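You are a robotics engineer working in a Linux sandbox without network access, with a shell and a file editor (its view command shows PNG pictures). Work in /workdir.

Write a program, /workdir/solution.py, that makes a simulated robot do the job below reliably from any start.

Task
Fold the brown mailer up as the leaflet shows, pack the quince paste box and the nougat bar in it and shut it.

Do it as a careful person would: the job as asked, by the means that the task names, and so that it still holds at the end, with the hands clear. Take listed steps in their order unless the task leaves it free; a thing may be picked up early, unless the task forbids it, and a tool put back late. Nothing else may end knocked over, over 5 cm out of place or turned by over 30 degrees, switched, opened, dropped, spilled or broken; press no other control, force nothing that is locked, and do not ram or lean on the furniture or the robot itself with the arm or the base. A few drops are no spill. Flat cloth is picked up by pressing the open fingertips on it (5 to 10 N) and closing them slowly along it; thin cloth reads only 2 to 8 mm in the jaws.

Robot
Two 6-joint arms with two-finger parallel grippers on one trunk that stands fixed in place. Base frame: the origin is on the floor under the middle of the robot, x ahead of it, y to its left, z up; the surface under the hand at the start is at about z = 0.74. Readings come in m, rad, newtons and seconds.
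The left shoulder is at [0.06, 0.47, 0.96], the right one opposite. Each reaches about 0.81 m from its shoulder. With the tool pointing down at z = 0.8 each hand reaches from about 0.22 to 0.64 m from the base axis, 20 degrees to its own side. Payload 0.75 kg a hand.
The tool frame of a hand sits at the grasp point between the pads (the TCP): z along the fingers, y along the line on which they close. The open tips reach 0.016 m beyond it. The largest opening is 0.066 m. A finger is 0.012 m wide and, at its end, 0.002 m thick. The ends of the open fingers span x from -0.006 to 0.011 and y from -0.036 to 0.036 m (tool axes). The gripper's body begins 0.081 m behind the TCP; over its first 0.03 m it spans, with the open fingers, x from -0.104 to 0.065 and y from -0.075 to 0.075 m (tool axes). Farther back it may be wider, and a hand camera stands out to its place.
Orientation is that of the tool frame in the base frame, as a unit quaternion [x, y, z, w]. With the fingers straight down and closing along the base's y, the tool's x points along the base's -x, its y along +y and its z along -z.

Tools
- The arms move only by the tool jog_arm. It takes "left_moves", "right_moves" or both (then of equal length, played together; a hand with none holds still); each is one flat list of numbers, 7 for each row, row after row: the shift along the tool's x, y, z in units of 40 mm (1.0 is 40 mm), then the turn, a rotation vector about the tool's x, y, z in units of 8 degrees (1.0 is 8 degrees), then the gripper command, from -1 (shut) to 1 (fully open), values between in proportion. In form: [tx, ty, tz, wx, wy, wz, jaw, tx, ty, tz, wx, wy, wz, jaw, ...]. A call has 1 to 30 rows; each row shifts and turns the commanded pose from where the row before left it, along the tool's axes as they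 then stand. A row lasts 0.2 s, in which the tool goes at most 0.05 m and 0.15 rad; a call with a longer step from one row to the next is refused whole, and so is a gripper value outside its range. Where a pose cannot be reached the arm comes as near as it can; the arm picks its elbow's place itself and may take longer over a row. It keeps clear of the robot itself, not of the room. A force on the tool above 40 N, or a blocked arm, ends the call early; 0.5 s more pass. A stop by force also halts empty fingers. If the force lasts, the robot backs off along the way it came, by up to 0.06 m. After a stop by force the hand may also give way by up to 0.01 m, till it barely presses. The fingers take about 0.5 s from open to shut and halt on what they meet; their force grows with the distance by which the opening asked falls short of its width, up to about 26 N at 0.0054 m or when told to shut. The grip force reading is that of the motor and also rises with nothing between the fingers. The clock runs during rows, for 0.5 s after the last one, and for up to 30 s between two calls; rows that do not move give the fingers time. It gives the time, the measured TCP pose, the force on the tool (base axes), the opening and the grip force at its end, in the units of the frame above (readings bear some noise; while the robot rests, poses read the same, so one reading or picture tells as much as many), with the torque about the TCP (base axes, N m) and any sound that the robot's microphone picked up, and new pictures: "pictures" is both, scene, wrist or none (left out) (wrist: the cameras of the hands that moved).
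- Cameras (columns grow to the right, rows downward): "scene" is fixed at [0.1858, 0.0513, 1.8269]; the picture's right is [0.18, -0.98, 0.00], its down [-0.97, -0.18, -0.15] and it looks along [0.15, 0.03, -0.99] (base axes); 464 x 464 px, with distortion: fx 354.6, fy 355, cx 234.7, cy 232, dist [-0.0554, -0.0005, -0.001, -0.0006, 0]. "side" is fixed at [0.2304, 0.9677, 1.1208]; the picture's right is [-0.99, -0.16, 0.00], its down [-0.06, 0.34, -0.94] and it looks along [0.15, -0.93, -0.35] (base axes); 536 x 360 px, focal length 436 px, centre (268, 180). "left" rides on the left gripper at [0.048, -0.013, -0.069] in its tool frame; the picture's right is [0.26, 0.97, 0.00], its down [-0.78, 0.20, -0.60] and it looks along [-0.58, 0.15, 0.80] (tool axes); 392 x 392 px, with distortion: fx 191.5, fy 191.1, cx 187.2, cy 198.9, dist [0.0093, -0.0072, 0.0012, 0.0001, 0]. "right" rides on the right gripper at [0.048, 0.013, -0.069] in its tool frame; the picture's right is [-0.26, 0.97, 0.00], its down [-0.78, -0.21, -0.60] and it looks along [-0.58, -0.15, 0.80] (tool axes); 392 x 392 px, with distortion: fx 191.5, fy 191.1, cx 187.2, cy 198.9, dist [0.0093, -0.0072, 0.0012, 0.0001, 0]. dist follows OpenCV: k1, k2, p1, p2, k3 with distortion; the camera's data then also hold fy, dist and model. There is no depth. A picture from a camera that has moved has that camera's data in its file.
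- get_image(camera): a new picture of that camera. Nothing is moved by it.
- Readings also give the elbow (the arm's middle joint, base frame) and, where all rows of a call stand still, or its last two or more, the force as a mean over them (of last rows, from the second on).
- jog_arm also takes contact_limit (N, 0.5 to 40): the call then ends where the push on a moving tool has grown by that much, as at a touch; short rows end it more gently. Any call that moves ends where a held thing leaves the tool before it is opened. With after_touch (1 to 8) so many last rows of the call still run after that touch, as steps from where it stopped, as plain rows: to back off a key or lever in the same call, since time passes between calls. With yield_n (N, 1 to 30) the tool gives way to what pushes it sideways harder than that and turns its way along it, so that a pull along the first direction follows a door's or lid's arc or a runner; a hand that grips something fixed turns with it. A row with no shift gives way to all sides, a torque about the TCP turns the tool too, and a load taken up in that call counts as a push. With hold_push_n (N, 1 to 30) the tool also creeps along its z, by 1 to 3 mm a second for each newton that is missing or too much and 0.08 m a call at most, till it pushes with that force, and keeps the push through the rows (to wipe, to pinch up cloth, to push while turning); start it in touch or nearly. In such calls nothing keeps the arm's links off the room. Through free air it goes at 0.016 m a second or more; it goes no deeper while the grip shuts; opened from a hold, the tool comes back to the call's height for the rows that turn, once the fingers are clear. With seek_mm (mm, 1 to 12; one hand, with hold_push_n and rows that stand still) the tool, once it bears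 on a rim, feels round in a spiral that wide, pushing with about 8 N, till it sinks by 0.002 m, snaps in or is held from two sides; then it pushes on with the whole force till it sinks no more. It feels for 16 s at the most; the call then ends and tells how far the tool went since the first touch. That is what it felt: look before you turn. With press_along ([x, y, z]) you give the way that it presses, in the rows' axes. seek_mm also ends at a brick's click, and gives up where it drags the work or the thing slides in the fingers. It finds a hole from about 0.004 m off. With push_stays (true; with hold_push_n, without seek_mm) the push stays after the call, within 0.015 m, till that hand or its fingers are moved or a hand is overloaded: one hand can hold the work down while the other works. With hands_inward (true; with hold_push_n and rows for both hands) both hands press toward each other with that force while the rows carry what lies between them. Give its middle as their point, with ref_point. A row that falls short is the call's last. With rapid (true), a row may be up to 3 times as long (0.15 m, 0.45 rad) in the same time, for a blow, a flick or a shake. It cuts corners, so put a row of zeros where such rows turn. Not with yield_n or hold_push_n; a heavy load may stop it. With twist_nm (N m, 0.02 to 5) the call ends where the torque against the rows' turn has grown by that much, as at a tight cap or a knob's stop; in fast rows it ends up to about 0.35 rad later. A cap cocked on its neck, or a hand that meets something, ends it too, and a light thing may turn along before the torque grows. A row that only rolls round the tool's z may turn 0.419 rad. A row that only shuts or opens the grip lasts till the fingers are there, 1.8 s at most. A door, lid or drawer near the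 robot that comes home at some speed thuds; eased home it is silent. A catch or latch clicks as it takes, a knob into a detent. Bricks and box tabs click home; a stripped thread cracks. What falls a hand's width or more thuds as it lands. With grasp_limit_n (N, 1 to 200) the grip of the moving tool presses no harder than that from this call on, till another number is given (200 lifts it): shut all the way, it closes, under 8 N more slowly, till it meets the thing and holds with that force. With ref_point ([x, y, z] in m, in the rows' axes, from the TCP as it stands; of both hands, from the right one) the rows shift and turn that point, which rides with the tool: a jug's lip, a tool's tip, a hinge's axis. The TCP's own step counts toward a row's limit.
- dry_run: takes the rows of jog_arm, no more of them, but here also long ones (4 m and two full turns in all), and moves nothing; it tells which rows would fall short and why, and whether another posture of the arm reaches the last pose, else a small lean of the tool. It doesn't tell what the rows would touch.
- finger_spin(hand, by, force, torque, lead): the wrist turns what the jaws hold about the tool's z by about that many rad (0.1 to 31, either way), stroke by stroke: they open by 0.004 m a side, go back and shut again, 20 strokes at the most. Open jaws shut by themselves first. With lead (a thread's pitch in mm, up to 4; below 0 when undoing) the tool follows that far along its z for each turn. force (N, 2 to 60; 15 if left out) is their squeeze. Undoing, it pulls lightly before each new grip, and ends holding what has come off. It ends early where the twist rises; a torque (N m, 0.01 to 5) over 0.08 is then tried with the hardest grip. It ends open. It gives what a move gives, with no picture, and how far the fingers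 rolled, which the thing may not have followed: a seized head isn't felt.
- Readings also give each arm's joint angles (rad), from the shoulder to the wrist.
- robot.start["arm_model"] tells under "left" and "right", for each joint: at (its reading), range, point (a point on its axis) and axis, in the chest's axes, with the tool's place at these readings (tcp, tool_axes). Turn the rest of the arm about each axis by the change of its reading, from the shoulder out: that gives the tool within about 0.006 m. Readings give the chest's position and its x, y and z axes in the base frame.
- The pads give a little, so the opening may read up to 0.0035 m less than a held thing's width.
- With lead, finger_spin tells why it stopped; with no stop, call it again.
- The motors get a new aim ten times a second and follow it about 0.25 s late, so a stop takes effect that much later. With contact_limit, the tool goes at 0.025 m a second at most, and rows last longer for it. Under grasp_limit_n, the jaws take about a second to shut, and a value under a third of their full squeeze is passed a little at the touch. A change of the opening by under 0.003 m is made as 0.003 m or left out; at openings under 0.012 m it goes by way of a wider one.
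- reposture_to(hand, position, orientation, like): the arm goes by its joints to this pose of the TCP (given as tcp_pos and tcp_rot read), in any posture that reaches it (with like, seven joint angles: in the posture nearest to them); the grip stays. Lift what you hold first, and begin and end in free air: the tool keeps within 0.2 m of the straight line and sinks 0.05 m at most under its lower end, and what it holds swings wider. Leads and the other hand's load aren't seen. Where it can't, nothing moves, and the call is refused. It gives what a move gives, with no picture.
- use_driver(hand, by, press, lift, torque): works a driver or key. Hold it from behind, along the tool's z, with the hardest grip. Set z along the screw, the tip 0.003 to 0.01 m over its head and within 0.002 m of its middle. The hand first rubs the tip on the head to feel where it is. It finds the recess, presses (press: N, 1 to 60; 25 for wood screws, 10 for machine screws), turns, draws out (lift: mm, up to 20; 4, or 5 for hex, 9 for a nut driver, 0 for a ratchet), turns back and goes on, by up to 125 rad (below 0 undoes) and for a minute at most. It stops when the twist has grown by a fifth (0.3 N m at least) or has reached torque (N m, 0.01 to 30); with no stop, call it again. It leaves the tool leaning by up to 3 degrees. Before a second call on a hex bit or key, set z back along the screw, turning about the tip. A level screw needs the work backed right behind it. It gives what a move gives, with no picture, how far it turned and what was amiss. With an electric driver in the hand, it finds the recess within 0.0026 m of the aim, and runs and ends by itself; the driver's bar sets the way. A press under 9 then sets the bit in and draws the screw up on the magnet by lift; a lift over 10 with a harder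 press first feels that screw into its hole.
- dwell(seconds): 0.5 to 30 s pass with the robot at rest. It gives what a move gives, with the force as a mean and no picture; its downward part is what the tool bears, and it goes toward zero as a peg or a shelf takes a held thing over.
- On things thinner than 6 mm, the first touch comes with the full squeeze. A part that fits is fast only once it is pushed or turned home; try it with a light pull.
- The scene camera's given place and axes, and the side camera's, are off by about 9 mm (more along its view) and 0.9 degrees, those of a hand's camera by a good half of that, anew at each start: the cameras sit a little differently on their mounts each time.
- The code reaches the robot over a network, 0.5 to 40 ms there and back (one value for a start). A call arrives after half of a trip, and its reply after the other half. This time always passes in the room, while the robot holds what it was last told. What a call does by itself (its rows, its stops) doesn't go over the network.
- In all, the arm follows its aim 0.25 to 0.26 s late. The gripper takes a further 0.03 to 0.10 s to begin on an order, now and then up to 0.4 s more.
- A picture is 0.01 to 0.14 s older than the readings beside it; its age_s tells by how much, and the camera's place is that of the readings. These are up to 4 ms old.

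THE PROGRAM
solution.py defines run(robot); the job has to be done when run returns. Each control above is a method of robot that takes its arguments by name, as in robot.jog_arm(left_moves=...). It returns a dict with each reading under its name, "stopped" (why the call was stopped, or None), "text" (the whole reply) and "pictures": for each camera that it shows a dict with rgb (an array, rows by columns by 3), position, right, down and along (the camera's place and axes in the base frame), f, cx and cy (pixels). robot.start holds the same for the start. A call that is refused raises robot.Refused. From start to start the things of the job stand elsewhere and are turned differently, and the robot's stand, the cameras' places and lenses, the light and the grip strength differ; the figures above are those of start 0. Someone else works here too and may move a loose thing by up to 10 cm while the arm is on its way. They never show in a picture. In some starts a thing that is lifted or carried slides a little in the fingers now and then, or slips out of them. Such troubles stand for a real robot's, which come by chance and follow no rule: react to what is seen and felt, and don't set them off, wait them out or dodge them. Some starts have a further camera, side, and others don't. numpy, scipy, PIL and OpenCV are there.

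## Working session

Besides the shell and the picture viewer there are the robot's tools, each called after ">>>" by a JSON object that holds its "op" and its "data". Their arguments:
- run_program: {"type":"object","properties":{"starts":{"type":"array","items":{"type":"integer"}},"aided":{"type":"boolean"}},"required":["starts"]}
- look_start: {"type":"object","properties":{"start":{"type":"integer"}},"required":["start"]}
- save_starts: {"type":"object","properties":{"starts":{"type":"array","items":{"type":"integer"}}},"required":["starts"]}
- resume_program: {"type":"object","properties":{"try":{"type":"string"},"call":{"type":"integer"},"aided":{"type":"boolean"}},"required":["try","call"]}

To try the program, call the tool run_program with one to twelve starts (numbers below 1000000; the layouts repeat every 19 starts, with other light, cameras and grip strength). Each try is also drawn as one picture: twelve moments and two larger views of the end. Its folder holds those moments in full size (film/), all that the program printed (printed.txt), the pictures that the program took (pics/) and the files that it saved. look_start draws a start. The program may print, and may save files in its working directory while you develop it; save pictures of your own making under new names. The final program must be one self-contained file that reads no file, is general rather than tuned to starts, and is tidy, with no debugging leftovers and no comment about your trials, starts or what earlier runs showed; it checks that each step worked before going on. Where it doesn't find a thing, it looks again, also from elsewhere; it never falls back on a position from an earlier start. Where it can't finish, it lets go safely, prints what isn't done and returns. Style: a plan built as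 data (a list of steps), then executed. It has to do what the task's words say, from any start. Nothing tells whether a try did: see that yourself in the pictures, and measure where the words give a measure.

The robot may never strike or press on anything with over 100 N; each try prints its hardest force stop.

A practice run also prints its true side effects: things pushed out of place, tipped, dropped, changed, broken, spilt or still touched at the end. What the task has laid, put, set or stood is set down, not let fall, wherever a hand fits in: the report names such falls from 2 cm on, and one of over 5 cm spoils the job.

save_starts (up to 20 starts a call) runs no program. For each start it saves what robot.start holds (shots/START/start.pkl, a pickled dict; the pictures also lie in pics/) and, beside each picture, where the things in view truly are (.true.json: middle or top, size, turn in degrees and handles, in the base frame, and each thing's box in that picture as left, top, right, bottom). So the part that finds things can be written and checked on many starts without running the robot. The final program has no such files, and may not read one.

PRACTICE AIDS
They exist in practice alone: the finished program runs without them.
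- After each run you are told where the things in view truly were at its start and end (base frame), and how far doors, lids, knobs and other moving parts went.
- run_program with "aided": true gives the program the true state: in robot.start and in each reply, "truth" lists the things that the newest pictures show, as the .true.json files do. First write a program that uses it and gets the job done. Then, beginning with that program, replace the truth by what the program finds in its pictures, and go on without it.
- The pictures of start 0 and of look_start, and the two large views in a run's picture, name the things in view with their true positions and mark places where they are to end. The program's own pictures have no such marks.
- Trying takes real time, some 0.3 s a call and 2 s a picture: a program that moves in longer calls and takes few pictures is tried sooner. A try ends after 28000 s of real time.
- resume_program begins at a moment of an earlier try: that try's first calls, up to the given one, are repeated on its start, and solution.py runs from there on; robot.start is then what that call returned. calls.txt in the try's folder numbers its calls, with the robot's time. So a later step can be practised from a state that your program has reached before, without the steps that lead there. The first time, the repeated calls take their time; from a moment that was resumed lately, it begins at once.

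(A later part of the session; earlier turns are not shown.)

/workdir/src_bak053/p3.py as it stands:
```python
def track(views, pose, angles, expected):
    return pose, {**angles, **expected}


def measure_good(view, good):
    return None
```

```bash
cd /workdir && cat src/p3.py
```

```text
# ---------------------------------------------------------------------------------------------
# Following the mailer while it is folded

NAMES = list(PANELS)
PARENTS = np.array([NAMES.index(PANELS[name].parent or name) for name in NAMES])
EXTENTS = np.array([[np.min(panel.outline, 0) + 0.5, np.max(panel.outline, 0) - 0.5] for panel in PANELS.values()])
DIRECTIONS = 12


def model_edges():
    """Points on the cut edges and creases, each with its outward normal, its panel, and whether it
    lies on a crease."""
    parts = [(*side_samples(slot, range(4), 5), 0, False) for slot in SLOTS]
    for index, panel in enumerate(PANELS.values()):
        parts.append((*side_samples(panel.outline, panel.free, 5), index, False))
        if panel.parent:
            points, normals = side_samples(panel.outline, range(len(panel.outline)), 5)
            on_crease = np.linalg.norm(np.cross(points - panel.pivot, panel.axis), axis=1) < 0.1
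            parts.append((points[on_crease], normals[on_crease], index, True))
    points, normals, panels, creases = zip(*parts)
    counts = list(map(len, points))
    return np.vstack(points) + Z * CARD / 2, np.vstack(normals), np.repeat(panels, counts), np.repeat(creases, counts)


EDGE_POINTS, EDGE_NORMALS, EDGE_PANELS, EDGE_CREASES = model_edges()


def carried_by(name):
    """The panels that move when this one's crease is bent."""
    return [NAMES.index(name)] + [index for child in NAMES if PANELS[child].parent == name
                                  for index in carried_by(child)]


class EdgeMap:
    """How clearly a view shows an edge or a thin line at each pixel, for each direction. The card
    may be lighter or darker than what lies behind it. The value is negative where there is no
    edge, and zero where the robot is in the way."""

    def __init__(self, view):
        self.view = view
        red, _, blue = cv2.split(np.log(view.rgb + 8))
        channels = (cv2.GaussianBlur(np.log(view.rgb.mean(2) + 8), (0, 0), 0.3), P['chroma'] * cv2.GaussianBlur(blue - red, (0, 0), 0.7))
        robot = (view.warm < 0.5) & (view.rgb.max(2) < 90)
        robot = cv2.morphologyEx(robot.astype(np.uint8), cv2.MORPH_OPEN, np.ones((5, 5), np.uint8))
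        usable = (cv2.dilate(robot, np.ones((5, 5), np.uint8)) == 0) & (cv2.dilate(view.warm, np.ones((9, 9))) > 0)
        usable[:3] = usable[-3:] = usable[:, :3] = usable[:, -3:] = False
        rows, columns = np.mgrid[-7:8, -7:8]
        maps = []
        for angle in np.arange(DIRECTIONS) * np.pi / DIRECTIONS:
            along = columns * np.cos(angle) + rows * np.sin(angle)
            across = (rows * np.cos(angle) - columns * np.sin(angle)) / P['across']
            bell = np.exp(-0.5 * (across ** 2 + (along / P['along']) ** 2))
            bell /= bell.sum()
            kernels = across * bell, P['even'] * (across ** 2 - (across ** 2 * bell).sum()) * bell
            energy = np.sqrt(sum(cv2.filter2D(channel, -1, kernel) ** 2 for channel in channels for kernel in kernels))
            around = cv2.GaussianBlur(energy, (0, 0), P['around'])
            maps.append(usable * ((energy - around) / (around + P['floor']) - P['base']))
        self.maps = np.array(maps)

    def cells(self, points, tangents):
        """Direction, row and column of each edge point, and its weight by its length in the picture."""
        pixels = self.view.project(points)
        along = self.view.project(points + tangents) - pixels
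        direction = np.round(np.arctan2(along[..., 1], along[..., 0]) * DIRECTIONS / np.pi) % DIRECTIONS
        return np.array([direction, pixels[..., 1], pixels[..., 0]]), np.minimum(np.linalg.norm(along, axis=-1), P['cap'])

    def read(self, points, tangents):
        cells, weights = self.cells(points, tangents)
        return map_coordinates(self.maps, cells, order=1) * weights

    def without(self, points, tangents):
        """A copy that is blank along these edges, so that no other edge is matched with them."""
        rest = copy(self)
        rest.maps = self.maps.copy()
        cells, _ = self.cells(points + np.arange(-2, 3)[:, None, None] * tangents, tangents)
        direction, row, column = np.round(cells.reshape(3, -1, 1)).astype(int) + np.mgrid[-1:2, -1:2, -1:2].reshape(3, 1, -1)
        rest.maps[direction % DIRECTIONS, row.clip(0, rest.maps.shape[1] - 1), column.clip(0, rest.maps.shape[2] - 1)] = 0
        return rest


def edges_seen(maps, pose, angles, panels=None):
    """For each map, the points and tangents of the mailer's edges that its camera can see."""
    origin, floor = floor_frame(pose)
    origins, axes = map(np.array, zip(*(panel_frame(name, angles) for name in NAMES)))
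    origins, axes = origin + origins @ floor.T, floor @ axes
    keep = np.isin(EDGE_PANELS, panels or range(len(NAMES)))
    own, crease = EDGE_PANELS[keep], EDGE_CREASES[keep]
    sense = np.copysign(1, [angles.get(name, 0) for name in NAMES])[own, None]
    middles = origins[own] + np.einsum('nij,nj->ni', axes[own], EDGE_POINTS[keep])
    outward, face = np.einsum('nij,nj->ni', axes[own], EDGE_NORMALS[keep]), axes[own, :, 2]
    faces = sense * face, sense * axes[PARENTS[own], :, 2]
    inward = sum(faces) / np.linalg.norm(sum(faces), axis=1)[:, None]
    for each in maps:
        camera = each.view.pose[0]
        sight = camera - middles
        facing_us = [(sight * normal).sum(1) > 0 for normal in (face, outward, *faces)]
        on_cut = face * np.where(facing_us[0], 1, -1)[:, None] * np.where(facing_us[1], P['cutshift'], 1)[:, None]
        on_fold = P['fold'] * inward * np.where(facing_us[2] & facing_us[3], 1, -1)[:, None]
        points = middles + CARD / 2 * np.where(crease[:, None], on_fold, on_cut)
        local = points @ axes - (np.einsum('ni,nij->nj', origins, axes) + Z * CARD / 2)[:, None]
        eye = (np.einsum('ni,nij->nj', camera - origins, axes) - Z * CARD / 2)[:, None]
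        part = local[..., 2:] / (local[..., 2:] - eye[..., 2:])
        hits = (local + part * (eye - local))[..., :2]
        hidden = ((part > 0) & (part < 1) & (hits > EXTENTS[:, :1]) & (hits < EXTENTS[:, 1:])).all(2).any(0)
        yield each, points[~hidden], np.cross(outward, face)[~hidden]


def agreement(maps, pose, angles, panels=None):
    return sum(each.read(points, tangents).sum() for each, points, tangents in edges_seen(maps, pose, angles, panels))


def unexplained(maps, pose, angles, panels):
    """The maps without the edges of these panels."""
    return [each.without(points, tangents) for each, points, tangents in edges_seen(maps, pose, angles, panels)]


def whole_agreement(maps, pose, angles):
    total = 0
    for index in range(len(NAMES)):
        total += agreement(maps, pose, angles, [index])
        maps = unexplained(maps, pose, angles, [index])
    return total


def best_shift(maps, pose, angles, step, count, thinning=1):
    """The best pose on a grid of so many steps to either side, in x, y and yaw."""
    seen, (origin, _) = list(edges_seen(maps, pose, angles)), floor_frame(pose)
    grid = np.arange(-count, count + 1) * step
    shifts = np.stack(np.meshgrid(grid, grid, 0), -1).reshape(-1, 1, 3)
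    yaws = grid[abs(grid) <= (2 + 0.4 * count) * step] * 0.4
    scores = np.array([sum(each.read(origin + shifts + (points[::thinning] - origin) @ turn(Z, yaw).T,
                                     tangents[::thinning] @ turn(Z, yaw).T).sum(1) for each, points, tangents in seen)
                       for yaw in yaws])
    yaw, shift = np.unravel_index(scores.argmax(), scores.shape)
    return pose + shifts[shift, 0] + yaws[yaw] * Z


P = dict(chroma=1.5, across=0.9, along=3.0, even=0.7, around=3.5, floor=0.006, cap=0.8, pow=1, cutshift=0, price=1.5, sigma=5, base=0.2, fold=1.0, lost=-3, clear=0.12)


# The angles that each kind of crease can rest at, and the step in which they are searched.
RANGES = {'front': (0, 110, 2), 'back': (0, 110, 1), 'lid': (-75, 94, 1), 'tuck': (-20, 100, 2),
          'front ear': (-60, 110, 2), 'back ear': (-60, 110, 2), 'wing': (-20, 110, 2),
          'outer': (0, 92, 1.5), 'top': (-2, 96, 2), 'inner': (-2, 120, 2)}
FULL_RANGE = 170


def follower(name):
    """The crease that continues this one's chain, if any."""
    return next((child for child in NAMES if PANELS[child].parent == name
                 and (PANELS[child].axis == PANELS[name].axis).all()), None)


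def surprise(angles, anchors):
    """The price of angles that are far from all those that could be expected."""
    return P['price'] * sum(np.log1p((min(abs(angles[name] - each[name]) for each in anchors) / P['sigma']) ** 2) for name in angles)


def best_bend(maps, pose, angles, anchors, name, reach, fineness=1):
    """Bend one crease to where it fits best: once as it is, once with the next one bending back.
    With no reach it stays as it is, unless its panels are missing there and plainly seen elsewhere."""
    low, high, step = RANGES[name if isinstance(name, str) else name[0]]
    panels, step, best = carried_by(name), step / fineness, angles
    maps = unexplained(maps, pose, angles, [index for index in range(len(NAMES)) if index not in panels])
    if not reach and agreement(maps, pose, angles, panels) > -3:
        return angles
    count = int((reach or FULL_RANGE) / step)
    for other in (None, follower(name))[:1 + bool(follower(name))]:
        trials = [{**best, name: best[name] + change, **({other: best[other] - change} if other else {})}
                  for change in np.arange(-count, count + 1) * step if low <= best[name] + change <= high or not change]
        best = max(trials, key=lambda trial: agreement(maps, pose, trial, panels) - surprise(trial, anchors))
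    return best if reach or agreement(maps, pose, best, panels) > 12 else angles


def clarity(maps, pose, angles):
    """The mean clearness of the mailer's edges, where the robot does not hide them."""
    seen = list(edges_seen(maps, pose, angles))
    values = np.concatenate([each.read(points, tangents) for each, points, tangents in seen])
    weights = np.concatenate([each.cells(points, tangents)[1] for each, points, tangents in seen])
    return values.sum() / (weights[values != 0].sum() + 50)


def track(views, pose, angles, expected, settled):
    """The mailer's pose and crease angles, or None. The search starts from the last known state,
    from the expected one and from halfway between, first near the last pose and then farther off.
    The creases in `settled` have had no reason to change."""
    maps, anchors = [EdgeMap(view) for view in views], (angles, {**angles, **expected})
    halfway = {name: (angle + anchors[1][name]) / 2 for name, angle in angles.items()}
    starts = (*anchors, halfway)[:1 + min(len(expected), 2)]
    loose = [name for name in angles if name in expected or name not in settled]

    def merit(state):
        return whole_agreement(maps, *state) - surprise(state[1], anchors)

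    def polish(pose, angles, reaches, fineness=1):
        for name in sorted(reaches, key=NAMES.index):
            angles = best_bend(maps, pose, angles, anchors, name, reaches[name], fineness)
        return best_shift(maps, pose, angles, 1 / fineness, 3), angles

    for far in (False, True):
        states = []
        for start in starts:
            place = best_shift(maps[-1:], pose, start, 5, 40, 6) if far else pose
            place = best_shift(maps, best_shift(maps, place, start, 3, 12, 4), start, 1, 2)
            states.append(polish(place, start, dict.fromkeys(expected, FULL_RANGE)))
        state = polish(*max(states, key=merit), dict.fromkeys(loose, 16))
        state = polish(*state, dict.fromkeys(angles, 0))
        for _ in range(2):
            state = polish(*state, dict.fromkeys(loose, 2), 2)
        if clarity(maps, *state) > P['clear']:
            return state
    return None


# ---------------------------------------------------------------------------------------------
# Finding the goods

# size: length, width, height. colour: weights for red, green and blue that set it off from the
# table. side: where it lies at first. slot: its x in the mailer. tilt: the hand's as it is set down.
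Good = namedtuple('Good', 'name size colour side slot tilt')
QUINCE = Good('quince paste box', (110, 46, 19), (0, 1.5, -0.5), -1, 22, 15)
NOUGAT = Good('nougat bar', (125, 34, 18), (-0.5, 0.5, 1), 1, -26, -13)

# Where a good lies, in the base frame: its middle, the direction of its length, its size as it lies.
Place = namedtuple('Place', 'middle yaw size')


def match_top(view, image, place, yaws, grain, reach):
    """Slide the outline of a box's top face over a map at its height. Returns the best place, and
    how clearly (up to 1) each of the four sides stands out there."""
    cells = np.arange(-int((reach + place.size[0] / 2) / grain) - 3, int((reach + place.size[0] / 2) / grain) + 4)
    grid = np.stack(np.meshgrid(cells * grain, cells * grain, place.size[2] / 2, indexing='ij'), -1)[:, :, 0]
    results = []
    for yaw in place.yaw + yaws:
        points = place.middle + grid @ turn(Z, yaw).T
        pixels = view.project(points)
        plan, unseen = pick(image, pixels), ~view.inside(pixels)
        sides = []
        for axis, sense in ((0, 1), (0, -1), (1, 1), (1, -1)):
            step = np.tanh((np.roll(plan, 2 * sense, axis) - np.roll(plan, -2 * sense, axis)) / 0.2)
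            step = uniform_filter1d(np.where(unseen, 0.35, step), int(place.size[1 - axis] / grain) - 2, 1 - axis)
            sides.append(shifted(step, -sense * place.size[axis] / 2 / grain * np.eye(2)[axis], order=1))
        merit = (np.mean(sides, 0) + np.min(sides, 0)) * (abs(grid[..., :2]).max(-1) <= reach)
        cell = np.unravel_index(merit.argmax(), merit.shape)
        results.append((merit[cell], place._replace(middle=points[cell] - Z * place.size[2] / 2, yaw=yaw),
                        [side[cell] for side in sides]))
    return max(results, key=lambda result: result[0])[1:]


def measure_good(view, good, spot):
    """Where a good lies round about a spot, or None. It may lie flat or on its side, and on the
    table, on the other good or on the mailer's rim."""
    image = cv2.GaussianBlur(np.log(view.rgb + 8) @ np.float32(good.colour), (0, 0), 0.7)
    length, width, height = good.size
    for size, level in ((good.size, 1), (good.size, 12), (good.size, 22), ((length, height, width), 1), (good.size, 66)):
        place = Place(vec(*spot, TABLE + level + size[2] / 2), 0, size)
        place, _ = match_top(view, image, place, np.arange(0, 180, 5), 2, 170)
        place, sides = match_top(view, image, place, np.arange(-4, 4.1), 0.8, 6)
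        if min(sides) > 0.3 and np.mean(sides) > 0.74:
            return place
    return None
```

```bash
cd /workdir && sed -n 1,330p src/p4.py
```

```text
# ---------------------------------------------------------------------------------------------
# The job's state, and the hands as the actions see them

LOOKOUT = Way(vec(50, 215, 215), lean(-90, 27, -90), OPEN)
FAR_LOOKOUT = Way(vec(20, 300, 260), lean(-90, 35, -90), OPEN)


class Hand:
    """One arm, addressed in the mailer's frame, or in its mirror image if mirror is -1."""

    def __init__(self, job, side, mirror=1):
        self.job, self.arms, self.arm = job, job.arms, job.arms.arm[side]
        self.flip = np.diag([1.0, mirror, 1])

    def placed(self, ways):
        origin, axes = floor_frame(self.job.pose)
        axes = axes @ self.flip
        return {self.arm: [Way(origin + axes @ way.point, axes @ way.axes @ self.flip, way.gap, axes @ way.force)
                           for way in ways]}

    def goal(self):
        origin, axes = floor_frame(self.job.pose)
        axes = axes @ self.flip
        return (self.arm.goal[0] - origin) @ axes, axes.T @ self.arm.goal[1] @ self.flip

    def move(self, ways, **options):
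        self.arms.move(self.placed(ways), **options)

    def follow(self, ways, **options):
        """Go from waypoint to waypoint with the jaws in step with the arm, which is slower than
        they are. Give up if the fingers get stuck on something."""
        for way in ways:
            (point, axes), gap = self.goal(), self.arm.gap
            count, spin = max(1, int(abs(way.gap - gap) / 4)), rotvec(axes.T @ way.axes)
            parts = [Way(point + (way.point - point) * part, axes @ cv2.Rodrigues(spin * part)[0],
                         gap + (way.gap - gap) * (part - 1 / count), way.force)
                     for part in np.arange(1, count + 1) / count]
            self.move((parts if count > 1 else [way]) + [way], **options)
            if np.linalg.norm(self.arm.fingertips(self.arm.joints)[0] - self.arm.goal[0]) > 14:
                raise Trouble('the fingers are stuck')

    def travel(self, *ways):
        self.arms.travel(self.placed(ways))

    def hold(self, point, axes, gap, force, above=150 * Z):
        """Come down on a point and keep pressing on it. The joints' friction keeps up the force
        when the motors then ease off to stay clear of the force limit."""
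        self.travel(Way(point + above, axes, gap))
        self.move([Way(point + 12 * above / above[2], axes)])
        forces = (NO_FORCE, force[2] * Z / 2, force[2] * Z, force)
        self.move([Way(point + 2 * Z, axes, gap, each) for each in forces], step=5)
        if self.arm.fingertips(self.arm.joints)[0][2] < self.arm.goal[0][2] - 11:
            raise Trouble('the holding hand has missed its place')
        if self.arm.load > 27:
            self.move([Way(point + 2 * Z, axes, gap, force + (self.arm.load - 26) * Z)])

    def lift_off(self, above=150 * Z):
        point, axes = self.goal()
        self.move([Way(point, axes, None, -12 * Z)]
                  + [Way(point + shift, axes) for shift in (Z, 12 * above / above[2], above)])

    def pinch(self, point, axes):
        self.move([Way(point, axes, gap) for gap in (22, 8, 0, 0, 0)])


class Job:
    """What is known of the work: the mailer's pose and crease angles, and where the goods lie."""

    def __init__(self, robot):
        self.robot, self.arms = robot, Arms(robot)
        self.pose, self.angles, self.scene = None, dict.fromkeys(list(PANELS)[1:], 0.0), None
        self.goods, self.clicked = {}, set()

    def hands(self, side):
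        """The hand on that side and the other one, both in the frame where that side is left."""
        return Hand(self, side, side), Hand(self, -side, side)

    def near_side(self):
        """The side of the hand that has the shorter reach to the lid."""
        return 1 if self.pose[1] + 12 * self.pose[2] >= 0 else -1

    def chain(self):
        """The measured angles of the back wall, the lid and the tuck flap."""
        return {name: self.angles[name] for name in ('back', 'lid', 'tuck')}

    def roll(self, side):
        """How far the three creases of a side wall are bent in all."""
        return sum(self.angles[name, side] for name in ('outer', 'top', 'inner'))

    def standing(self, side):
        """Whether a side wall stays rolled in, which it does only with its tabs in their slots."""
        return self.angles['outer', side] > 80 and self.roll(side) > 250

    def back_off(self):
        """Stop pressing, let go of any card and draw both hands back along their fingers."""
        for arm in self.arms.arm.values():
            for _ in range(2):
                point, axes = arm.goal
                gap = min(arm.width + 14, OPEN) if arm.width > 1 else 0
                away = np.clip((TABLE + 190 - point[2]) / max(-axes[2, 2], 0.1), 0, 120)
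                back = point - away * axes[:, 2]
                try:
                    self.arms.move({arm: [Way(point, axes, gap)] * 3 + [Way(back, axes)]}, step=15, grasp_limit_n=200)
                    self.arms.travel({arm: [Way(vec(*back[:2], max(back[2], TABLE + 190)), axes)]})
                    break
                except Trouble:
                    continue

    def park(self, lookout=LOOKOUT):
        ways = {}
        for side in SIDES.values():
            ways.update(Hand(self, side, side).placed([lookout]))
        self.arms.travel(ways)
        for arm in ways:
            self.arms.settle(arm)

    def scene_view(self):
        return View(self.robot.get_image(camera='scene')['pictures']['scene'], self.scene)

    def measure(self, arm, good, spot):
        return measure_good(self.arms.view(arm), good, spot)

    def look(self, expected):
        """Measure the mailer from both hands and from above. `expected` names the creases that
        have just been worked on, with the angles at which they should now rest."""
        settled = [name for name, angle in self.angles.items()
                   if angle == 0 or name[0] in ('outer', 'top', 'inner', 'front ear', 'back ear') and self.standing(name[1])]
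        for lookout in (LOOKOUT, FAR_LOOKOUT):
            self.park(lookout)
            views = [self.arms.view(arm) for arm in self.arms.arm.values()] + [self.scene_view()]
            state = track(views, self.pose, self.angles, expected, settled)
            if state:
                self.pose, self.angles = state
                return
        raise Trouble('the mailer is nowhere to be seen')


# ---------------------------------------------------------------------------------------------
# Actions: getting ready

# Poses from which the hands' cameras see the flat blank: place, then the arguments of lean.
SURVEY = [(90, 170, 90, -180, 30, -165), (-20, 250, 140, -60, 55, 0), (-30, 130, 120, 0, 30, -180),
          (110, 210, 90, 60, 30, -120), (100, 150, 100, 0, 55, -120), (100, 140, 100, -120, 65, -15),
          (-30, 75, 120, -150, 60, 60), (0, 240, 130, -90, 65, -195), (10, 120, 80, 0, 30, 15),
          (120, 90, 70, -120, 15, 105)]
TABLE_MIDDLE = vec(330, 20, 0)


def calibrate(job, _):
    """Find the flat blank, and use its outline to measure the errors of the arms and cameras."""
    arms = list(job.arms.arm.values())
    job.pose, job.scene = TABLE_MIDDLE, None
    for arm in arms:
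        arm.errors = np.zeros(18)
        job.arms.settle(arm)
    job.park()
    views = [job.scene_view()] + [job.arms.view(arm) for arm in arms]
    guess = np.median([match_blank(view, TABLE_MIDDLE, 200, [1])[0] for view in views], axis=0)
    job.pose = vec(330, np.clip(guess[1] / 2, -50, 50), 0)
    shots = []
    for x, y, z, *attitude in SURVEY:
        ways = {}
        for side in SIDES.values():
            hand, way = Hand(job, side, side), Way(vec(x, y, z), lean(*attitude), OPEN)
            aside = vec(50, 240, 150)
            ways.update(hand.placed([Way(aside, hand.goal()[1]), Way(aside, way.axes), way, way]))
        job.arms.travel(ways)
        shots += [(arm, arm.joints, job.arms.view(arm)) for arm in arms]
    errors, job.pose = measure_arms(arms, shots, guess)
    for arm in arms:
        arm.errors = errors[arm]
        arm.goal = arm.fingertips(arm.aim)
    job.park()
    scene, state = job.scene_view(), track(list(map(job.arms.view, arms)), job.pose, job.angles, {}, job.angles)
    if not state or abs(state[0] - job.pose).max() > 6:
        raise Trouble('the blank is no longer where it was')
    roughly = seek_blank(scene, job.pose, [1])
    sighting = sight_blank(scene, job.pose, roughly, (3, 2, 2))
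    job.scene = sighting.camera if sighting else roughly


def flat_place(job):
    """Where both hands reach the lid of the flat blank."""
    return vec(324, np.clip(job.pose[1], -15, 15))


def folding_place(job):
    """Where both hands reach all walls, and a hand fits between the robot and the front wall."""
    return vec(376, np.clip(job.pose[1], -15, 15))


def packing_place(_):
    """Where both hands reach into the mailer while they lean away from its walls."""
    return vec(362, 20)


def drag(job, place):
    """Press two fingertips on the mailer's floor and slide it to a place. It turns only while it
    slides, so it goes by a detour if it lies askew. The fingertips creep, so they go a bit farther."""
    hand, _ = job.hands(1 if job.pose[1] >= 0 else -1)
    hand.hold(vec(45 if job.angles['back'] < 8 else -5, 0, 0), OVER_FLOOR, OPEN, -17 * Z)
    start, axes = hand.arm.goal
    shift = 1.06 * vec(*(place(job) - job.pose[:2]), 0)
    detour = np.clip(8 * (abs(job.pose[2]) - 5), 0, 40) * hand.arm.side * Y
    ways, point = [], start
    for part, aside in ((0.5, detour), (1, 0)):
        goal = start + part * shift + aside
        pull = 9.5 * (goal - point) / (np.linalg.norm(goal - point) + 1) - 17 * Z
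        ways += [Way(point, axes, OPEN, pull)]
        point, axes = goal, turn(Z, -0.7 * job.pose[2]) @ axes
        ways += [Way(point, axes, OPEN, pull)]
    job.arms.move({hand.arm: ways + [ways[-1], ways[-1]._replace(force=-15 * Z)]}, step=10, sweep=2)
    job.pose = vec(*place(job), job.pose[2] / 2)
    hand.lift_off()


# ---------------------------------------------------------------------------------------------
# Actions: the front and back walls

PINCH = facing(Y, 90)          # takes a panel by its faces from the left
OVER_FLOOR = lean(0, 0, 179)   # with the bulky side of the hand away from the lid
BETWEEN_WALLS = lean(90, 8, -90)


def pry(hand, hinge, outward, radius, profile, finger=1):
    """Raise a flap that lies flat. One fingertip, pressed to the table, pushes on the flap's cut
    edge and carries it up by friction. The profile's rows give the flap's angle, the push toward
    the crease, the hand's tilt and the lifting force."""
    angles, pushes, tilts, lifts = np.array(profile, float).T
    edge, push = hinge + outward * radius, -pushes[0] * outward

    def tip(point, force=NO_FORCE, tilt=tilts[0]):
        return by_finger(point, facing(outward, tilt, finger), finger, OPEN, force)

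    def carry(angle):
        along, across = slope(outward, angle), slope(outward, angle + 90)
        force = across * np.interp(angle, angles, lifts) - along * np.interp(angle, angles, pushes)
        return tip(hinge + along * (radius - 1), force, np.interp(angle, angles, tilts))

    hand.travel(tip(edge + 10 * outward + 150 * Z))
    hand.move([tip(edge + 10 * outward + 90 * Z), tip(edge + 8 * outward + 12 * Z)])
    hand.move([tip(edge + 5 * outward + 4 * Z), tip(edge + 5 * outward, -2 * Z), tip(edge + 4 * outward - Z, -8 * Z),
               tip(edge - Z, -4 * (Z + outward)), tip(edge - outward - Z, -min(pushes[0], 10) * outward - 4 * Z)]
              + [tip(edge - outward - Z, push - down * Z) for down in (13, 22, 22, 13, 5)], step=3)
    hand.move([carry(angle) for angle in np.linspace(0, angles[-1], int(angles[-1] / 5) + 1)]
              + [carry(angles[-1])] * 5, step=50)
    rest = slope(outward, 0.4 * angles[-1])
    hand.move([carry(angles[-1])._replace(force=NO_FORCE), carry(0.7 * angles[-1])._replace(force=NO_FORCE),
               tip(hinge + rest * (radius + 6)), tip(hinge + rest * (radius + 15) + 10 * Z)], step=8)
    hand.move([tip(hinge + rest * (radius + 15) + 130 * Z)])


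def hold_lid(hand):
    hand.hold(vec(175, -55, 3), lean(75, 30, 75), OPEN, vec(0, 6, -24))


def pry_wing(job, side):
    work, other = job.hands(side)
    hold_lid(other)
    pry(work, vec(182, 82, 0), Y, 52.4, [(0, 14, 5, 0), (17, 14, 5, 1.5), (35, 14, 5, 2.2)])
    other.lift_off()


def raised_side(job):
    return max(SIDES.values(), key=lambda side: job.angles['wing', side])


def lift_back_wall(job, _):
    """Scoop up the raised wing, take it between the fingers and lift lid and back wall with it."""
    work, other = job.hands(raised_side(job))
    if job.angles['back'] < 8:
        hold_lid(other)
        hinge, axes, along = vec(182, 82, 1.5), facing(Y, 42), slope(Y, 48)

        def tip(point, gap=OPEN):
            return by_finger(point, axes, 1, gap)

        work.travel(tip(vec(182, 150, 120)))
        work.move([tip(vec(182, 150, 25)), tip(vec(182, 145, 6))], step=15)
        work.move([tip(vec(182, 140, 1.5)), tip(vec(182, 122, 1.5))]
                  + [tip(hinge + 52 * slope(Y, a) - 15 * along - 1.5 * slope(Y, a + 90)) for a in (20, 30, 40, 48)]
                  + [tip(hinge + r * along - 2 * slope(Y, 138), gap) for r, gap in ((37, 43), (15, 23))], step=5)
        work.pinch(hinge + 15 * along, axes)
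        other.lift_off(40 * Z)
        other.travel(Way(vec(-15, -30, 60), OVER_FLOOR))
        other.hold(vec(-15, -15, 0), OVER_FLOOR, OPEN, -26 * Z, above=40 * Z)
    else:
        other.hold(vec(-15, -15, 0), OVER_FLOOR, OPEN, -26 * Z)
        grip_lid(work, job.chain(), 182, 97)

    def grip(back, lid, wing, y=97, gap=0):
        return Way(*on_panel(('wing', 1), {'back': back, 'lid': lid, ('wing', 1): wing}, vec(182, y, 1.5), PINCH), gap)

    path = ((15, -8, 45), (35, -15, 35), (60, -20, 18), (80, -20, 5), (102, -20, 0))
    work.move([grip(*each) for each in path if each[0] > job.angles['back']], step=8, sweep=4.5)
    job.arms.wait(8)
    work.move([grip(80, -12, 0), grip(54, -3, 0)], step=8, sweep=4.5)
    work.move([grip(54, -3, 0, y, 33) for y in (97, 97, 180)], step=20)
    other.lift_off()


def grip_lid(hand, angles, x, y):
    """Come in from the side over the wing and pinch the lid."""
    hand.travel(Way(*on_panel('lid', angles, vec(x, 190, 5), PINCH), OPEN))
    hand.move([Way(*on_panel('lid', angles, vec(x, each, 1.5), PINCH)) for each in (170, y)], step=20)
    hand.pinch(*on_panel('lid', angles, vec(x, y, 1.5), PINCH))


def hold_for_front(hand):
    hand.hold(vec(32, -60, 0), lean(90, 32, -90), 0, vec(-8, 0, -26))


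def pry_front_wall(job, side):
    work, other = job.hands(side)
    hold_for_front(other)
    pry(work, vec(-56.5, -25, 0), -X, 61.3, [(0, 18, 5, 0), (17, 18, 5, 2.4), (52, 18, 5, 4.5)], finger=-1)
    other.lift_off()


def front_finger(angle, gap, force):
    """One finger behind the front wall, holding it at an angle."""
    tilt, depth = np.interp(angle, [22, 60], [8, 15]), np.interp(angle, [22, 60], [17, 12])
    across = slope(-X, angle + 90)
    point = vec(-56.5, 35, 1.5) + 61.3 * slope(-X, angle) - depth * slope(-X, max(angle, 90 - tilt)) - 1.5 * across
    return by_finger(point, turn(X, -15) @ facing(-X, tilt, -1), -1, gap, force * across)


def fold_front_wall(job, side):
    """Card springs back, so the wall is bent far past upright and held there for a while."""
    work, other = job.hands(side)
```

```bash
cd /workdir && sed -n 330,640p src/p4.py
```

```text
    work, other = job.hands(side)
    hold_for_front(other)
    start = front_finger(22, OPEN, 0)
    work.travel(by_finger(vec(-130, 35, 150), start.axes, -1, OPEN))
    work.move([by_finger(point, start.axes, -1, OPEN) for point in (vec(-130, 35, 30), vec(-124, 35, 8))], step=15)
    work.move([front_finger(angle, np.interp(angle, [60, 120], [OPEN, 33]),
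                            np.interp(angle, [22, 60, 75, 80, 148], [0.8, 5, 5.8, 7.6, 12.6]))
               for angle in (22, *range(30, 141, 10), 148)], step=6)
    job.arms.wait(11)
    ways = [front_finger(angle, 33 if angle > 110 else OPEN, max(0, angle - 90) / 6) for angle in range(135, 74, -15)]
    work.move(ways + [ways[-1]._replace(point=ways[-1].point + vec(-5, 0, 100))], step=10)
    other.lift_off()


def lid_grip(back, lid, forward=0, up=0, y=66, gap=0):
    return Way(*on_panel('lid', {'back': back, 'lid': lid}, vec(185, y, 1.5), PINCH), gap, vec(forward, 0, up))


def fold_back_wall(job, side):
    """Bend the back wall far past upright by way of the lid, which is bent backward meanwhile."""
    work, other = job.hands(side)
    other.hold(vec(-10, -5, 0), OVER_FLOOR, OPEN, vec(5, 0, -26))
    grip_lid(work, job.chain(), 185, 66)
    path = ((52, -15, -10, -10), (68, -38, -8, -8), (82, -54, -8, -8), (96, -64, -8, -9), (108, -70, -7, -10))
    work.move([lid_grip(*each) for each in path if each[0] > job.angles['back'] + 3], step=5, sweep=3)
    other.lift_off(80 * Z)
    other.move([Way(vec(-45, -40, 120), OVER_FLOOR), Way(vec(-45, -200, 150), OVER_FLOOR)])
    for each in ((130, -72, -4, -16), (146, -76, -2, -22), (158, -80, -2, -26)):
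        work.move([lid_grip(*each)], step=5, sweep=3)
    job.arms.wait(12)
    path = ((140, -74, -2, -15), (128, -66, -3, -10), (108, -56, -2, -4), (92, -46))
    work.move([lid_grip(*each) for each in path], step=8, sweep=4.5)
    work.move([lid_grip(92, -46, y=y, gap=43) for y in (66, 66, 66, 180)], step=20)


def ear_finger(end, angle):
    """The shut fingers holding the ear of the front (end -1) or back (end 1) wall at an angle."""
    along = turn(Z, end * angle) @ Y
    across, yaw = end * np.cross(Z, along), np.interp(angle, [0, 80], [0, 22 if end > 0 else -6])
    point = vec(end * 60 + 1.5, 90, 18) + 40 * along - across * np.interp(angle, [0, 60, 90], [10, 6, 5])
    return Way(point, lean(yaw - 90, 40, yaw - 90), 0, across * np.interp(angle, [0, 17, 134], [0, 1.2, 5]))


def fold_ears(job, side):
    """The open hand that holds the floor also keeps the two walls from leaning in."""
    work, other = job.hands(side)
    other.hold(vec(0, -45, 0), BETWEEN_WALLS, OPEN, -20 * Z)
    for name, end, start in (('front ear', -1, vec(-102, 120, 17)), ('back ear', 1, vec(126, 113, 17))):
        if job.angles[name, side] < EAR_IN:
            axes = ear_finger(end, 0).axes
            work.travel(Way(start + vec(0, 90, 45), axes, 0))
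            work.move([Way(start + vec(0, 35, 5), axes), Way(start, axes)], step=20)
            work.move([ear_finger(end, angle) for angle in (*range(-20, 121, 20), 134)], step=8)
            job.arms.wait(10)
            ways = [ear_finger(end, angle)._replace(force=NO_FORCE) for angle in (110, 85, 62)]
            work.move(ways + [ways[-1]._replace(point=ways[-1].point + vec(0, 80, 45))], step=15)
    other.lift_off()


def hold_between_walls(hand):
    hand.hold(vec(0, -37, 0), lean(90, 13, -90), 14, vec(0, 5, -26))


def square_walls(job, side):
    """Within some ten degrees a crease stays where it is put: set both walls upright."""
    work, other = job.hands(side)
    hold_between_walls(other)
    if job.angles['front'] < UPRIGHT:
        axes = turn(X, -20) @ facing(-X, 8, -1)

        def behind(angle, rise=0):
            point = vec(-56.5, 50, 1.5 + rise) + 48 * slope(-X, angle) - 1.5 * slope(-X, angle + 90)
            return by_finger(point, axes, -1, 43)

        work.travel(behind(58, 120))
        work.move([behind(58)])
        work.move([behind(88.5)] * 2, step=6)
        work.move([behind(75), behind(75, 120)])
    if job.angles['back'] < UPRIGHT:
        work.travel(LOOKOUT)
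        grip_lid(work, job.chain(), 185, 72)
        work.move([lid_grip(88, -46, -2, -2, y=72)] * 2, step=5, sweep=3)
        work.move([lid_grip(88, -46, y=y, gap=43) for y in (72, 72, 72, 180)], step=20)
    other.lift_off()


# ---------------------------------------------------------------------------------------------
# Actions: the side walls

def pry_side_wall(job, side):
    """The hand first tilts about its inner fingertip, which keeps the outer wall down."""
    work, other = job.hands(side)
    hold_between_walls(other)
    pry(work, vec(0, 159.5, 0), Y, 62.1, [(0, 7, 4.5, 0), (10, 9.5, -5.5, 0.4), (20, 12, -5.5, 0.8),
                                          (30, 12, -5.5, 1.2), (45, 12, -0.5, 1.6), (60, 8, 4.5, 1.9)])
    other.lift_off()


def on_inner_wall(outer, top, inner, lever):
    return on_panel(('inner', 1), {('outer', 1): outer, ('top', 1): top, ('inner', 1): inner}, (163 + lever) * Y)


def raising_finger(outer, top, inner, lever, tilt, gap, push):
    """The inner fingertip under the inner wall, `lever` from its crease. While the wall is low, it
    is the finger's flank that bears on the wall's edge."""
    axes, flank, angle = facing(Y, tilt), 118 - tilt, outer + top + inner
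    end, frame = on_inner_wall(outer, top, inner, 58.6)
    room = (end[2] - 3) / slope(Y, flank)[2] if angle < flank else np.inf
    point = end - slope(Y, max(angle, flank)) * min(58.6 - lever, room)
    return by_finger(point + axes[:, 1] * np.interp(angle + tilt, [180, 225], [2, 0]), axes, -1, gap, push * frame[:, 2])


def curling_finger(top, inner, lever, gap, push, pull=0):
    """The outer fingertip against the upright outer wall, the inner one on the inner wall, where
    it pushes on the wall and pulls along it."""
    point, frame = on_inner_wall(90, top, inner, lever)
    force = frame @ vec(0, pull, push)
    force[1] = min(force[1], 0) - 3
    return by_finger(point, facing(Y, np.degrees(np.arccos(min((95 - point[1]) / gap, 1)))), -1, gap, force)


# The crease at the top of the outer wall is stiffer than that of the inner wall. It bends only
# under a fingertip that starts close to it and keeps sliding away from it.
RAISING = [(0, 1, 23, 39, 40, 0, 0), (6, 4, 31, 39, 41, 0, 1), (13, 7, 38, 39, 42, 0, 2), (24, 10, 43, 39, 46, 0, 2),
           (40, 10, 42, 40, 52, 30, 3), (58, 10, 42, 41, 57, 58, 4), (76, 10, 42, 41, 57, 60, 4)]
CLOSING_IN = [(8, 38, 41, 60, 2), (6, 36, 24, 44, 1), (6, 36, 11, 26, 1)]
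CURLING = [(7, 42, 5.5, 22, 3), (20, 42, 7, 22, 9, 6), (45, 44, 9.5, 22, 10, 7), (70, 46, 12.5, 22, 9, 6),
           (100, 46, 17, 22, 8, 4)]
CURLING_AGAIN = [(30, 75, 4, 18, 2), (38, 85, 4, 14, 8, 6), (55, 85, 6, 14, 12, 10), (70, 85, 9, 14, 12, 10),
                 (88, 80, 12, 14, 12, 10)]
TUCKING = [(97, 58, 26, 22, 6), (92, 72, 35, 22, 3)]


def squeeze_roll(hand):
    """Squeeze the inner wall upright, then push it down till its tabs click. The tabs drag on the
    floor on their way to the slots, so the hand rises as it shuts."""
    def astride(gap, z, up=0):
        return by_finger(vec(0, 95, z), facing(Y, max(0, gap - 16) / 3), 1, gap, up * Z)

    down = lean(0, 0, 0)
    for _ in range(3):
        hand.follow([astride(25, 28), astride(29, 18)], step=5)
        hand.move([astride(gap, 25 - gap / 4, 5) for gap in (25, 25, 21, 21, 17, 17, 13, 13)]
                  + [Way(vec(0, 90, 23), down, 0, 5 * Z)] * 5)
        if hand.arm.width < 12:
            break
        hand.move([astride(28, 22)] * 3)
        hand.follow([astride(42, 40)], step=5)
    else:
        raise Trouble('the inner wall does not come upright')
    for force in (0, 10, 17, 23, 29, 34):
        if 'click' not in hand.arms.heard and hand.arm.load < 31:
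            hand.move([Way(vec(0, 90, 12), down, 0, -force * Z)] * 2, step=6)
    hand.move([Way(vec(0, 90, 15), down, 0)] * 2)
    hand.move([Way(vec(0, 89, 18), down, 33)] * 3 + [Way(vec(0, 89, 120), down)], step=15)


def roll_side_wall(job, side):
    """Raise the outer wall, roll the inner wall over the ears and squeeze the two together. Then
    press on the roll to seat it."""
    work, other = job.hands(side)
    hold_between_walls(other)
    job.arms.heard = ''
    if job.roll(side) < 230:
        start, creased = raising_finger(*RAISING[0]), job.roll(side) > 110
        work.travel(start._replace(point=start.point + vec(0, 35, 80)))
        work.move([start._replace(point=start.point + vec(0, 25, 4))])
        work.follow([raising_finger(*each) for each in RAISING], step=6, sweep=4)
        work.follow([curling_finger(*each) for each in CLOSING_IN + (CURLING_AGAIN if creased else CURLING)],
                    step=6, sweep=4)
        job.arms.wait(10)
        work.follow([curling_finger(*each) for each in TUCKING], step=6, sweep=4)
    else:
        work.travel(by_finger(vec(0, 100, 120), lean(0, 0, 0), 1, 40))
        work.move([by_finger(vec(0, 100, 28), lean(0, 0, 0), 1, 40)], step=15)
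    squeeze_roll(work)
    other.lift_off()
    other.travel(Way(vec(0, -200, 200), BETWEEN_WALLS))
    across = lean(0, 0, 90)
    work.travel(Way(vec(0, 88, 120), across, 60))
    job.arms.settle(work.arm)
    work.move([Way(vec(0, 88, 75), across)], step=15)
    work.move([Way(vec(0, 88, 66), across, 60, -force * Z) for force in (0, 8, 16, 24, 24, 24, 10, 0)], step=4)
    work.move([Way(vec(0, 88, 150), across)])
    if 'click' in job.arms.heard:
        job.clicked.add(side)


# ---------------------------------------------------------------------------------------------
# Actions: the lid

def fold_wing(job, side):
    """Turn the wing up between the fingers, then push it over and squeeze it flat on the lid."""
    work, other = job.hands(side)
    chain, start = job.chain(), job.angles['wing', side]
    other.hold(vec(-5, -20, 0), lean(60, 8, 180), 0, vec(0, 3, -24))

    def grip(wing, y, gap):
        point, axes = vec(180 + (y - 107) * 0.466, y, 1.5), turn(Z, -25) @ PINCH
        return Way(*on_panel(('wing', 1), {**chain, ('wing', 1): wing}, point, axes), gap)

    def astride(y, gap, force=0):
        return by_finger(*on_panel('lid', chain, vec(182, y, -1.5), PINCH), 1, gap, -force * Y)

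    if start < 45:
        work.travel(grip(start, 185, 43))
        work.move([grip(start, 107, 43)], step=20)
        work.pinch(*grip(start, 107, 0)[:2])
        work.move([grip(wing, 107, 0) for wing in (20, 35, 50, 65, 80, 92) if wing > start], sweep=4.5)
        job.arms.wait(7)
        work.move([grip(75, 107, 0), grip(55, 107, 0)], sweep=4.5)
        work.move([grip(55, 107, 23)] * 3 + [grip(55, 165, 23)], step=15)
        work.move([astride(160, 31)])
    else:
        work.travel(astride(170, 31))
    path = ((120, 31, 0), (105, 34, 2), (95, 39, 3), (83, 42, 5), (65, 42, 6), (45, 42, 6), (30, 42, 2), (30, 34, 0),
            (30, 27, 0))
    work.move([astride(*each) for each in path for _ in range(3)], step=6)
    job.arms.wait(10)
    work.move([astride(30, 64)] * 3 + [astride(175, 64)], step=15)
    other.lift_off()


OFF_SIDE_WALL = vec(0, -35, 50)


def hold_by_side_wall(hand):
    """The edges of the open fingers lie across the side wall's narrow top, clear of the lid's wing.
    They first nudge the wall, so that its place is known from the hand's own."""
    axes, touch, nudge = lean(90, 72, 90), vec(-15, -97.7, 54), 4.5 * Y
    hand.travel(Way(touch - 10 * Y + OFF_SIDE_WALL, axes, 30))
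    hand.move([Way(touch - 10 * Y, axes)])
    hand.move([Way(touch + nudge, axes)] * 2, step=4)
    hand.job.pose = hand.job.pose + floor_frame(hand.job.pose)[1] @ hand.flip @ nudge
    hand.move([Way(touch + shift, axes) for shift in (-7 * Y, vec(0, -7, 26))], step=10)
    hand.hold(vec(-15, -88.7, 69.7), axes, 30, -18 * Z, vec(0, -3, 12))


def crease_tuck(job, side):
    """Take the tuck flap from the side, bend it as far as the wing allows and carry the lid forward."""
    work, other = job.hands(side)
    back, lid, tuck = job.chain().values()

    def grip(lid, tuck, y=63, gap=0):
        angles = {'back': back, 'lid': lid, 'tuck': tuck}
        return Way(*on_panel('tuck', angles, vec(266, y, 1.5), PINCH @ turn(Z, 180)), gap)

    hold_by_side_wall(other)
    work.travel(grip(lid, tuck, 160, 33))
    work.move([grip(lid, tuck, 63, 33)], step=20)
    work.pinch(*grip(lid, tuck)[:2])
    work.move([grip(*each) for each in np.linspace((lid, tuck), (10, 103), 9)], step=10, sweep=4.5)
    job.arms.wait(10)
    work.move([grip(*each) for each in np.linspace((10, 103), (46, 84), 4)], step=10, sweep=4.5)
    job.arms.wait(6)
    work.move([grip(30, 72), grip(10, 61)], step=10, sweep=4.5)
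    work.move([grip(10, 61, y, 22) for y in (63, 63, 63, 170)], step=15)
    other.lift_off(OFF_SIDE_WALL)


def shutting_axes(tilt):
    """The hand closes from front to back, and leans to its own side."""
    return turn(-Y, tilt) @ turn(X, -26) @ lean(0, 0, -90)


def on_shutting_lid(panel, lid, tuck, x):
    return on_panel(panel, {'back': 90, 'lid': lid, 'tuck': tuck}, vec(x, -30, 0))


def astride_tuck(lid, tuck, push, gap=45):
    """The front finger on the tuck flap, with the hand tilted so that the rear finger meets the lid."""
    point, frame = on_shutting_lid('tuck', lid, tuck, 263)
    crease, top = on_shutting_lid('lid', lid, tuck, 229)
    tilt = max(0, lid - np.degrees(np.arccos(min(1, ((point - crease) @ top[:, 2] + 1) / gap))))
    axes = shutting_axes(tilt)
    return by_finger(point + 2.6 * slope(-X, 90 - tilt), axes, -np.sign(axes[0, 1]), gap, push * frame[:, 2])


def pressing_lid(lid, tilt, gap, push):
    """The rear finger on the lid."""
    (point, frame), axes = on_shutting_lid('lid', lid, 0, 184), shutting_axes(tilt)
    return by_finger(point + 2.6 * Z, axes, np.sign(axes[0, 1]), gap, push * frame[:, 2])


STEERING = [(22, 68, 1), (32, 77, 2), (39, 90, 4), (44, 104, 5), (48, 114, 6), (55, 115, 6), (61, 114, 6),
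            (66, 111, 6), (69, 108, 6)]
PRESSING = [(71, 20, 52, 4), (78, 10, 60, 5), (85, 3, 64, 6), (90, 0, 64, 10)]


def shut_lid(job, side):
    """The fingers, astride the crease, steer the tuck flap in behind the front wall. The rear one
    then presses the lid down."""
    work, other = job.hands(side)
    lid, tuck = min(job.angles['lid'], 55), min(job.angles['tuck'], 75)
    hold_by_side_wall(other)
    start = astride_tuck(lid - 7, tuck - 4, 0)
    work.travel(start._replace(point=start.point + vec(-10, 190, 30)))
    work.move([start._replace(point=start.point + 20 * Z)])
    work.follow([start] + [astride_tuck(*each) for each in STEERING if each[0] > lid - 7 or each[1] > 85]
                + [pressing_lid(*each) for each in PRESSING], step=6, sweep=3.5)
    job.arms.wait(12)
    point, axes = work.goal()
    work.move([Way(point + shift, axes) for shift in (0 * Z, 30 * Z, vec(0, 100, 100))], step=10)
    other.lift_off(OFF_SIDE_WALL)
```

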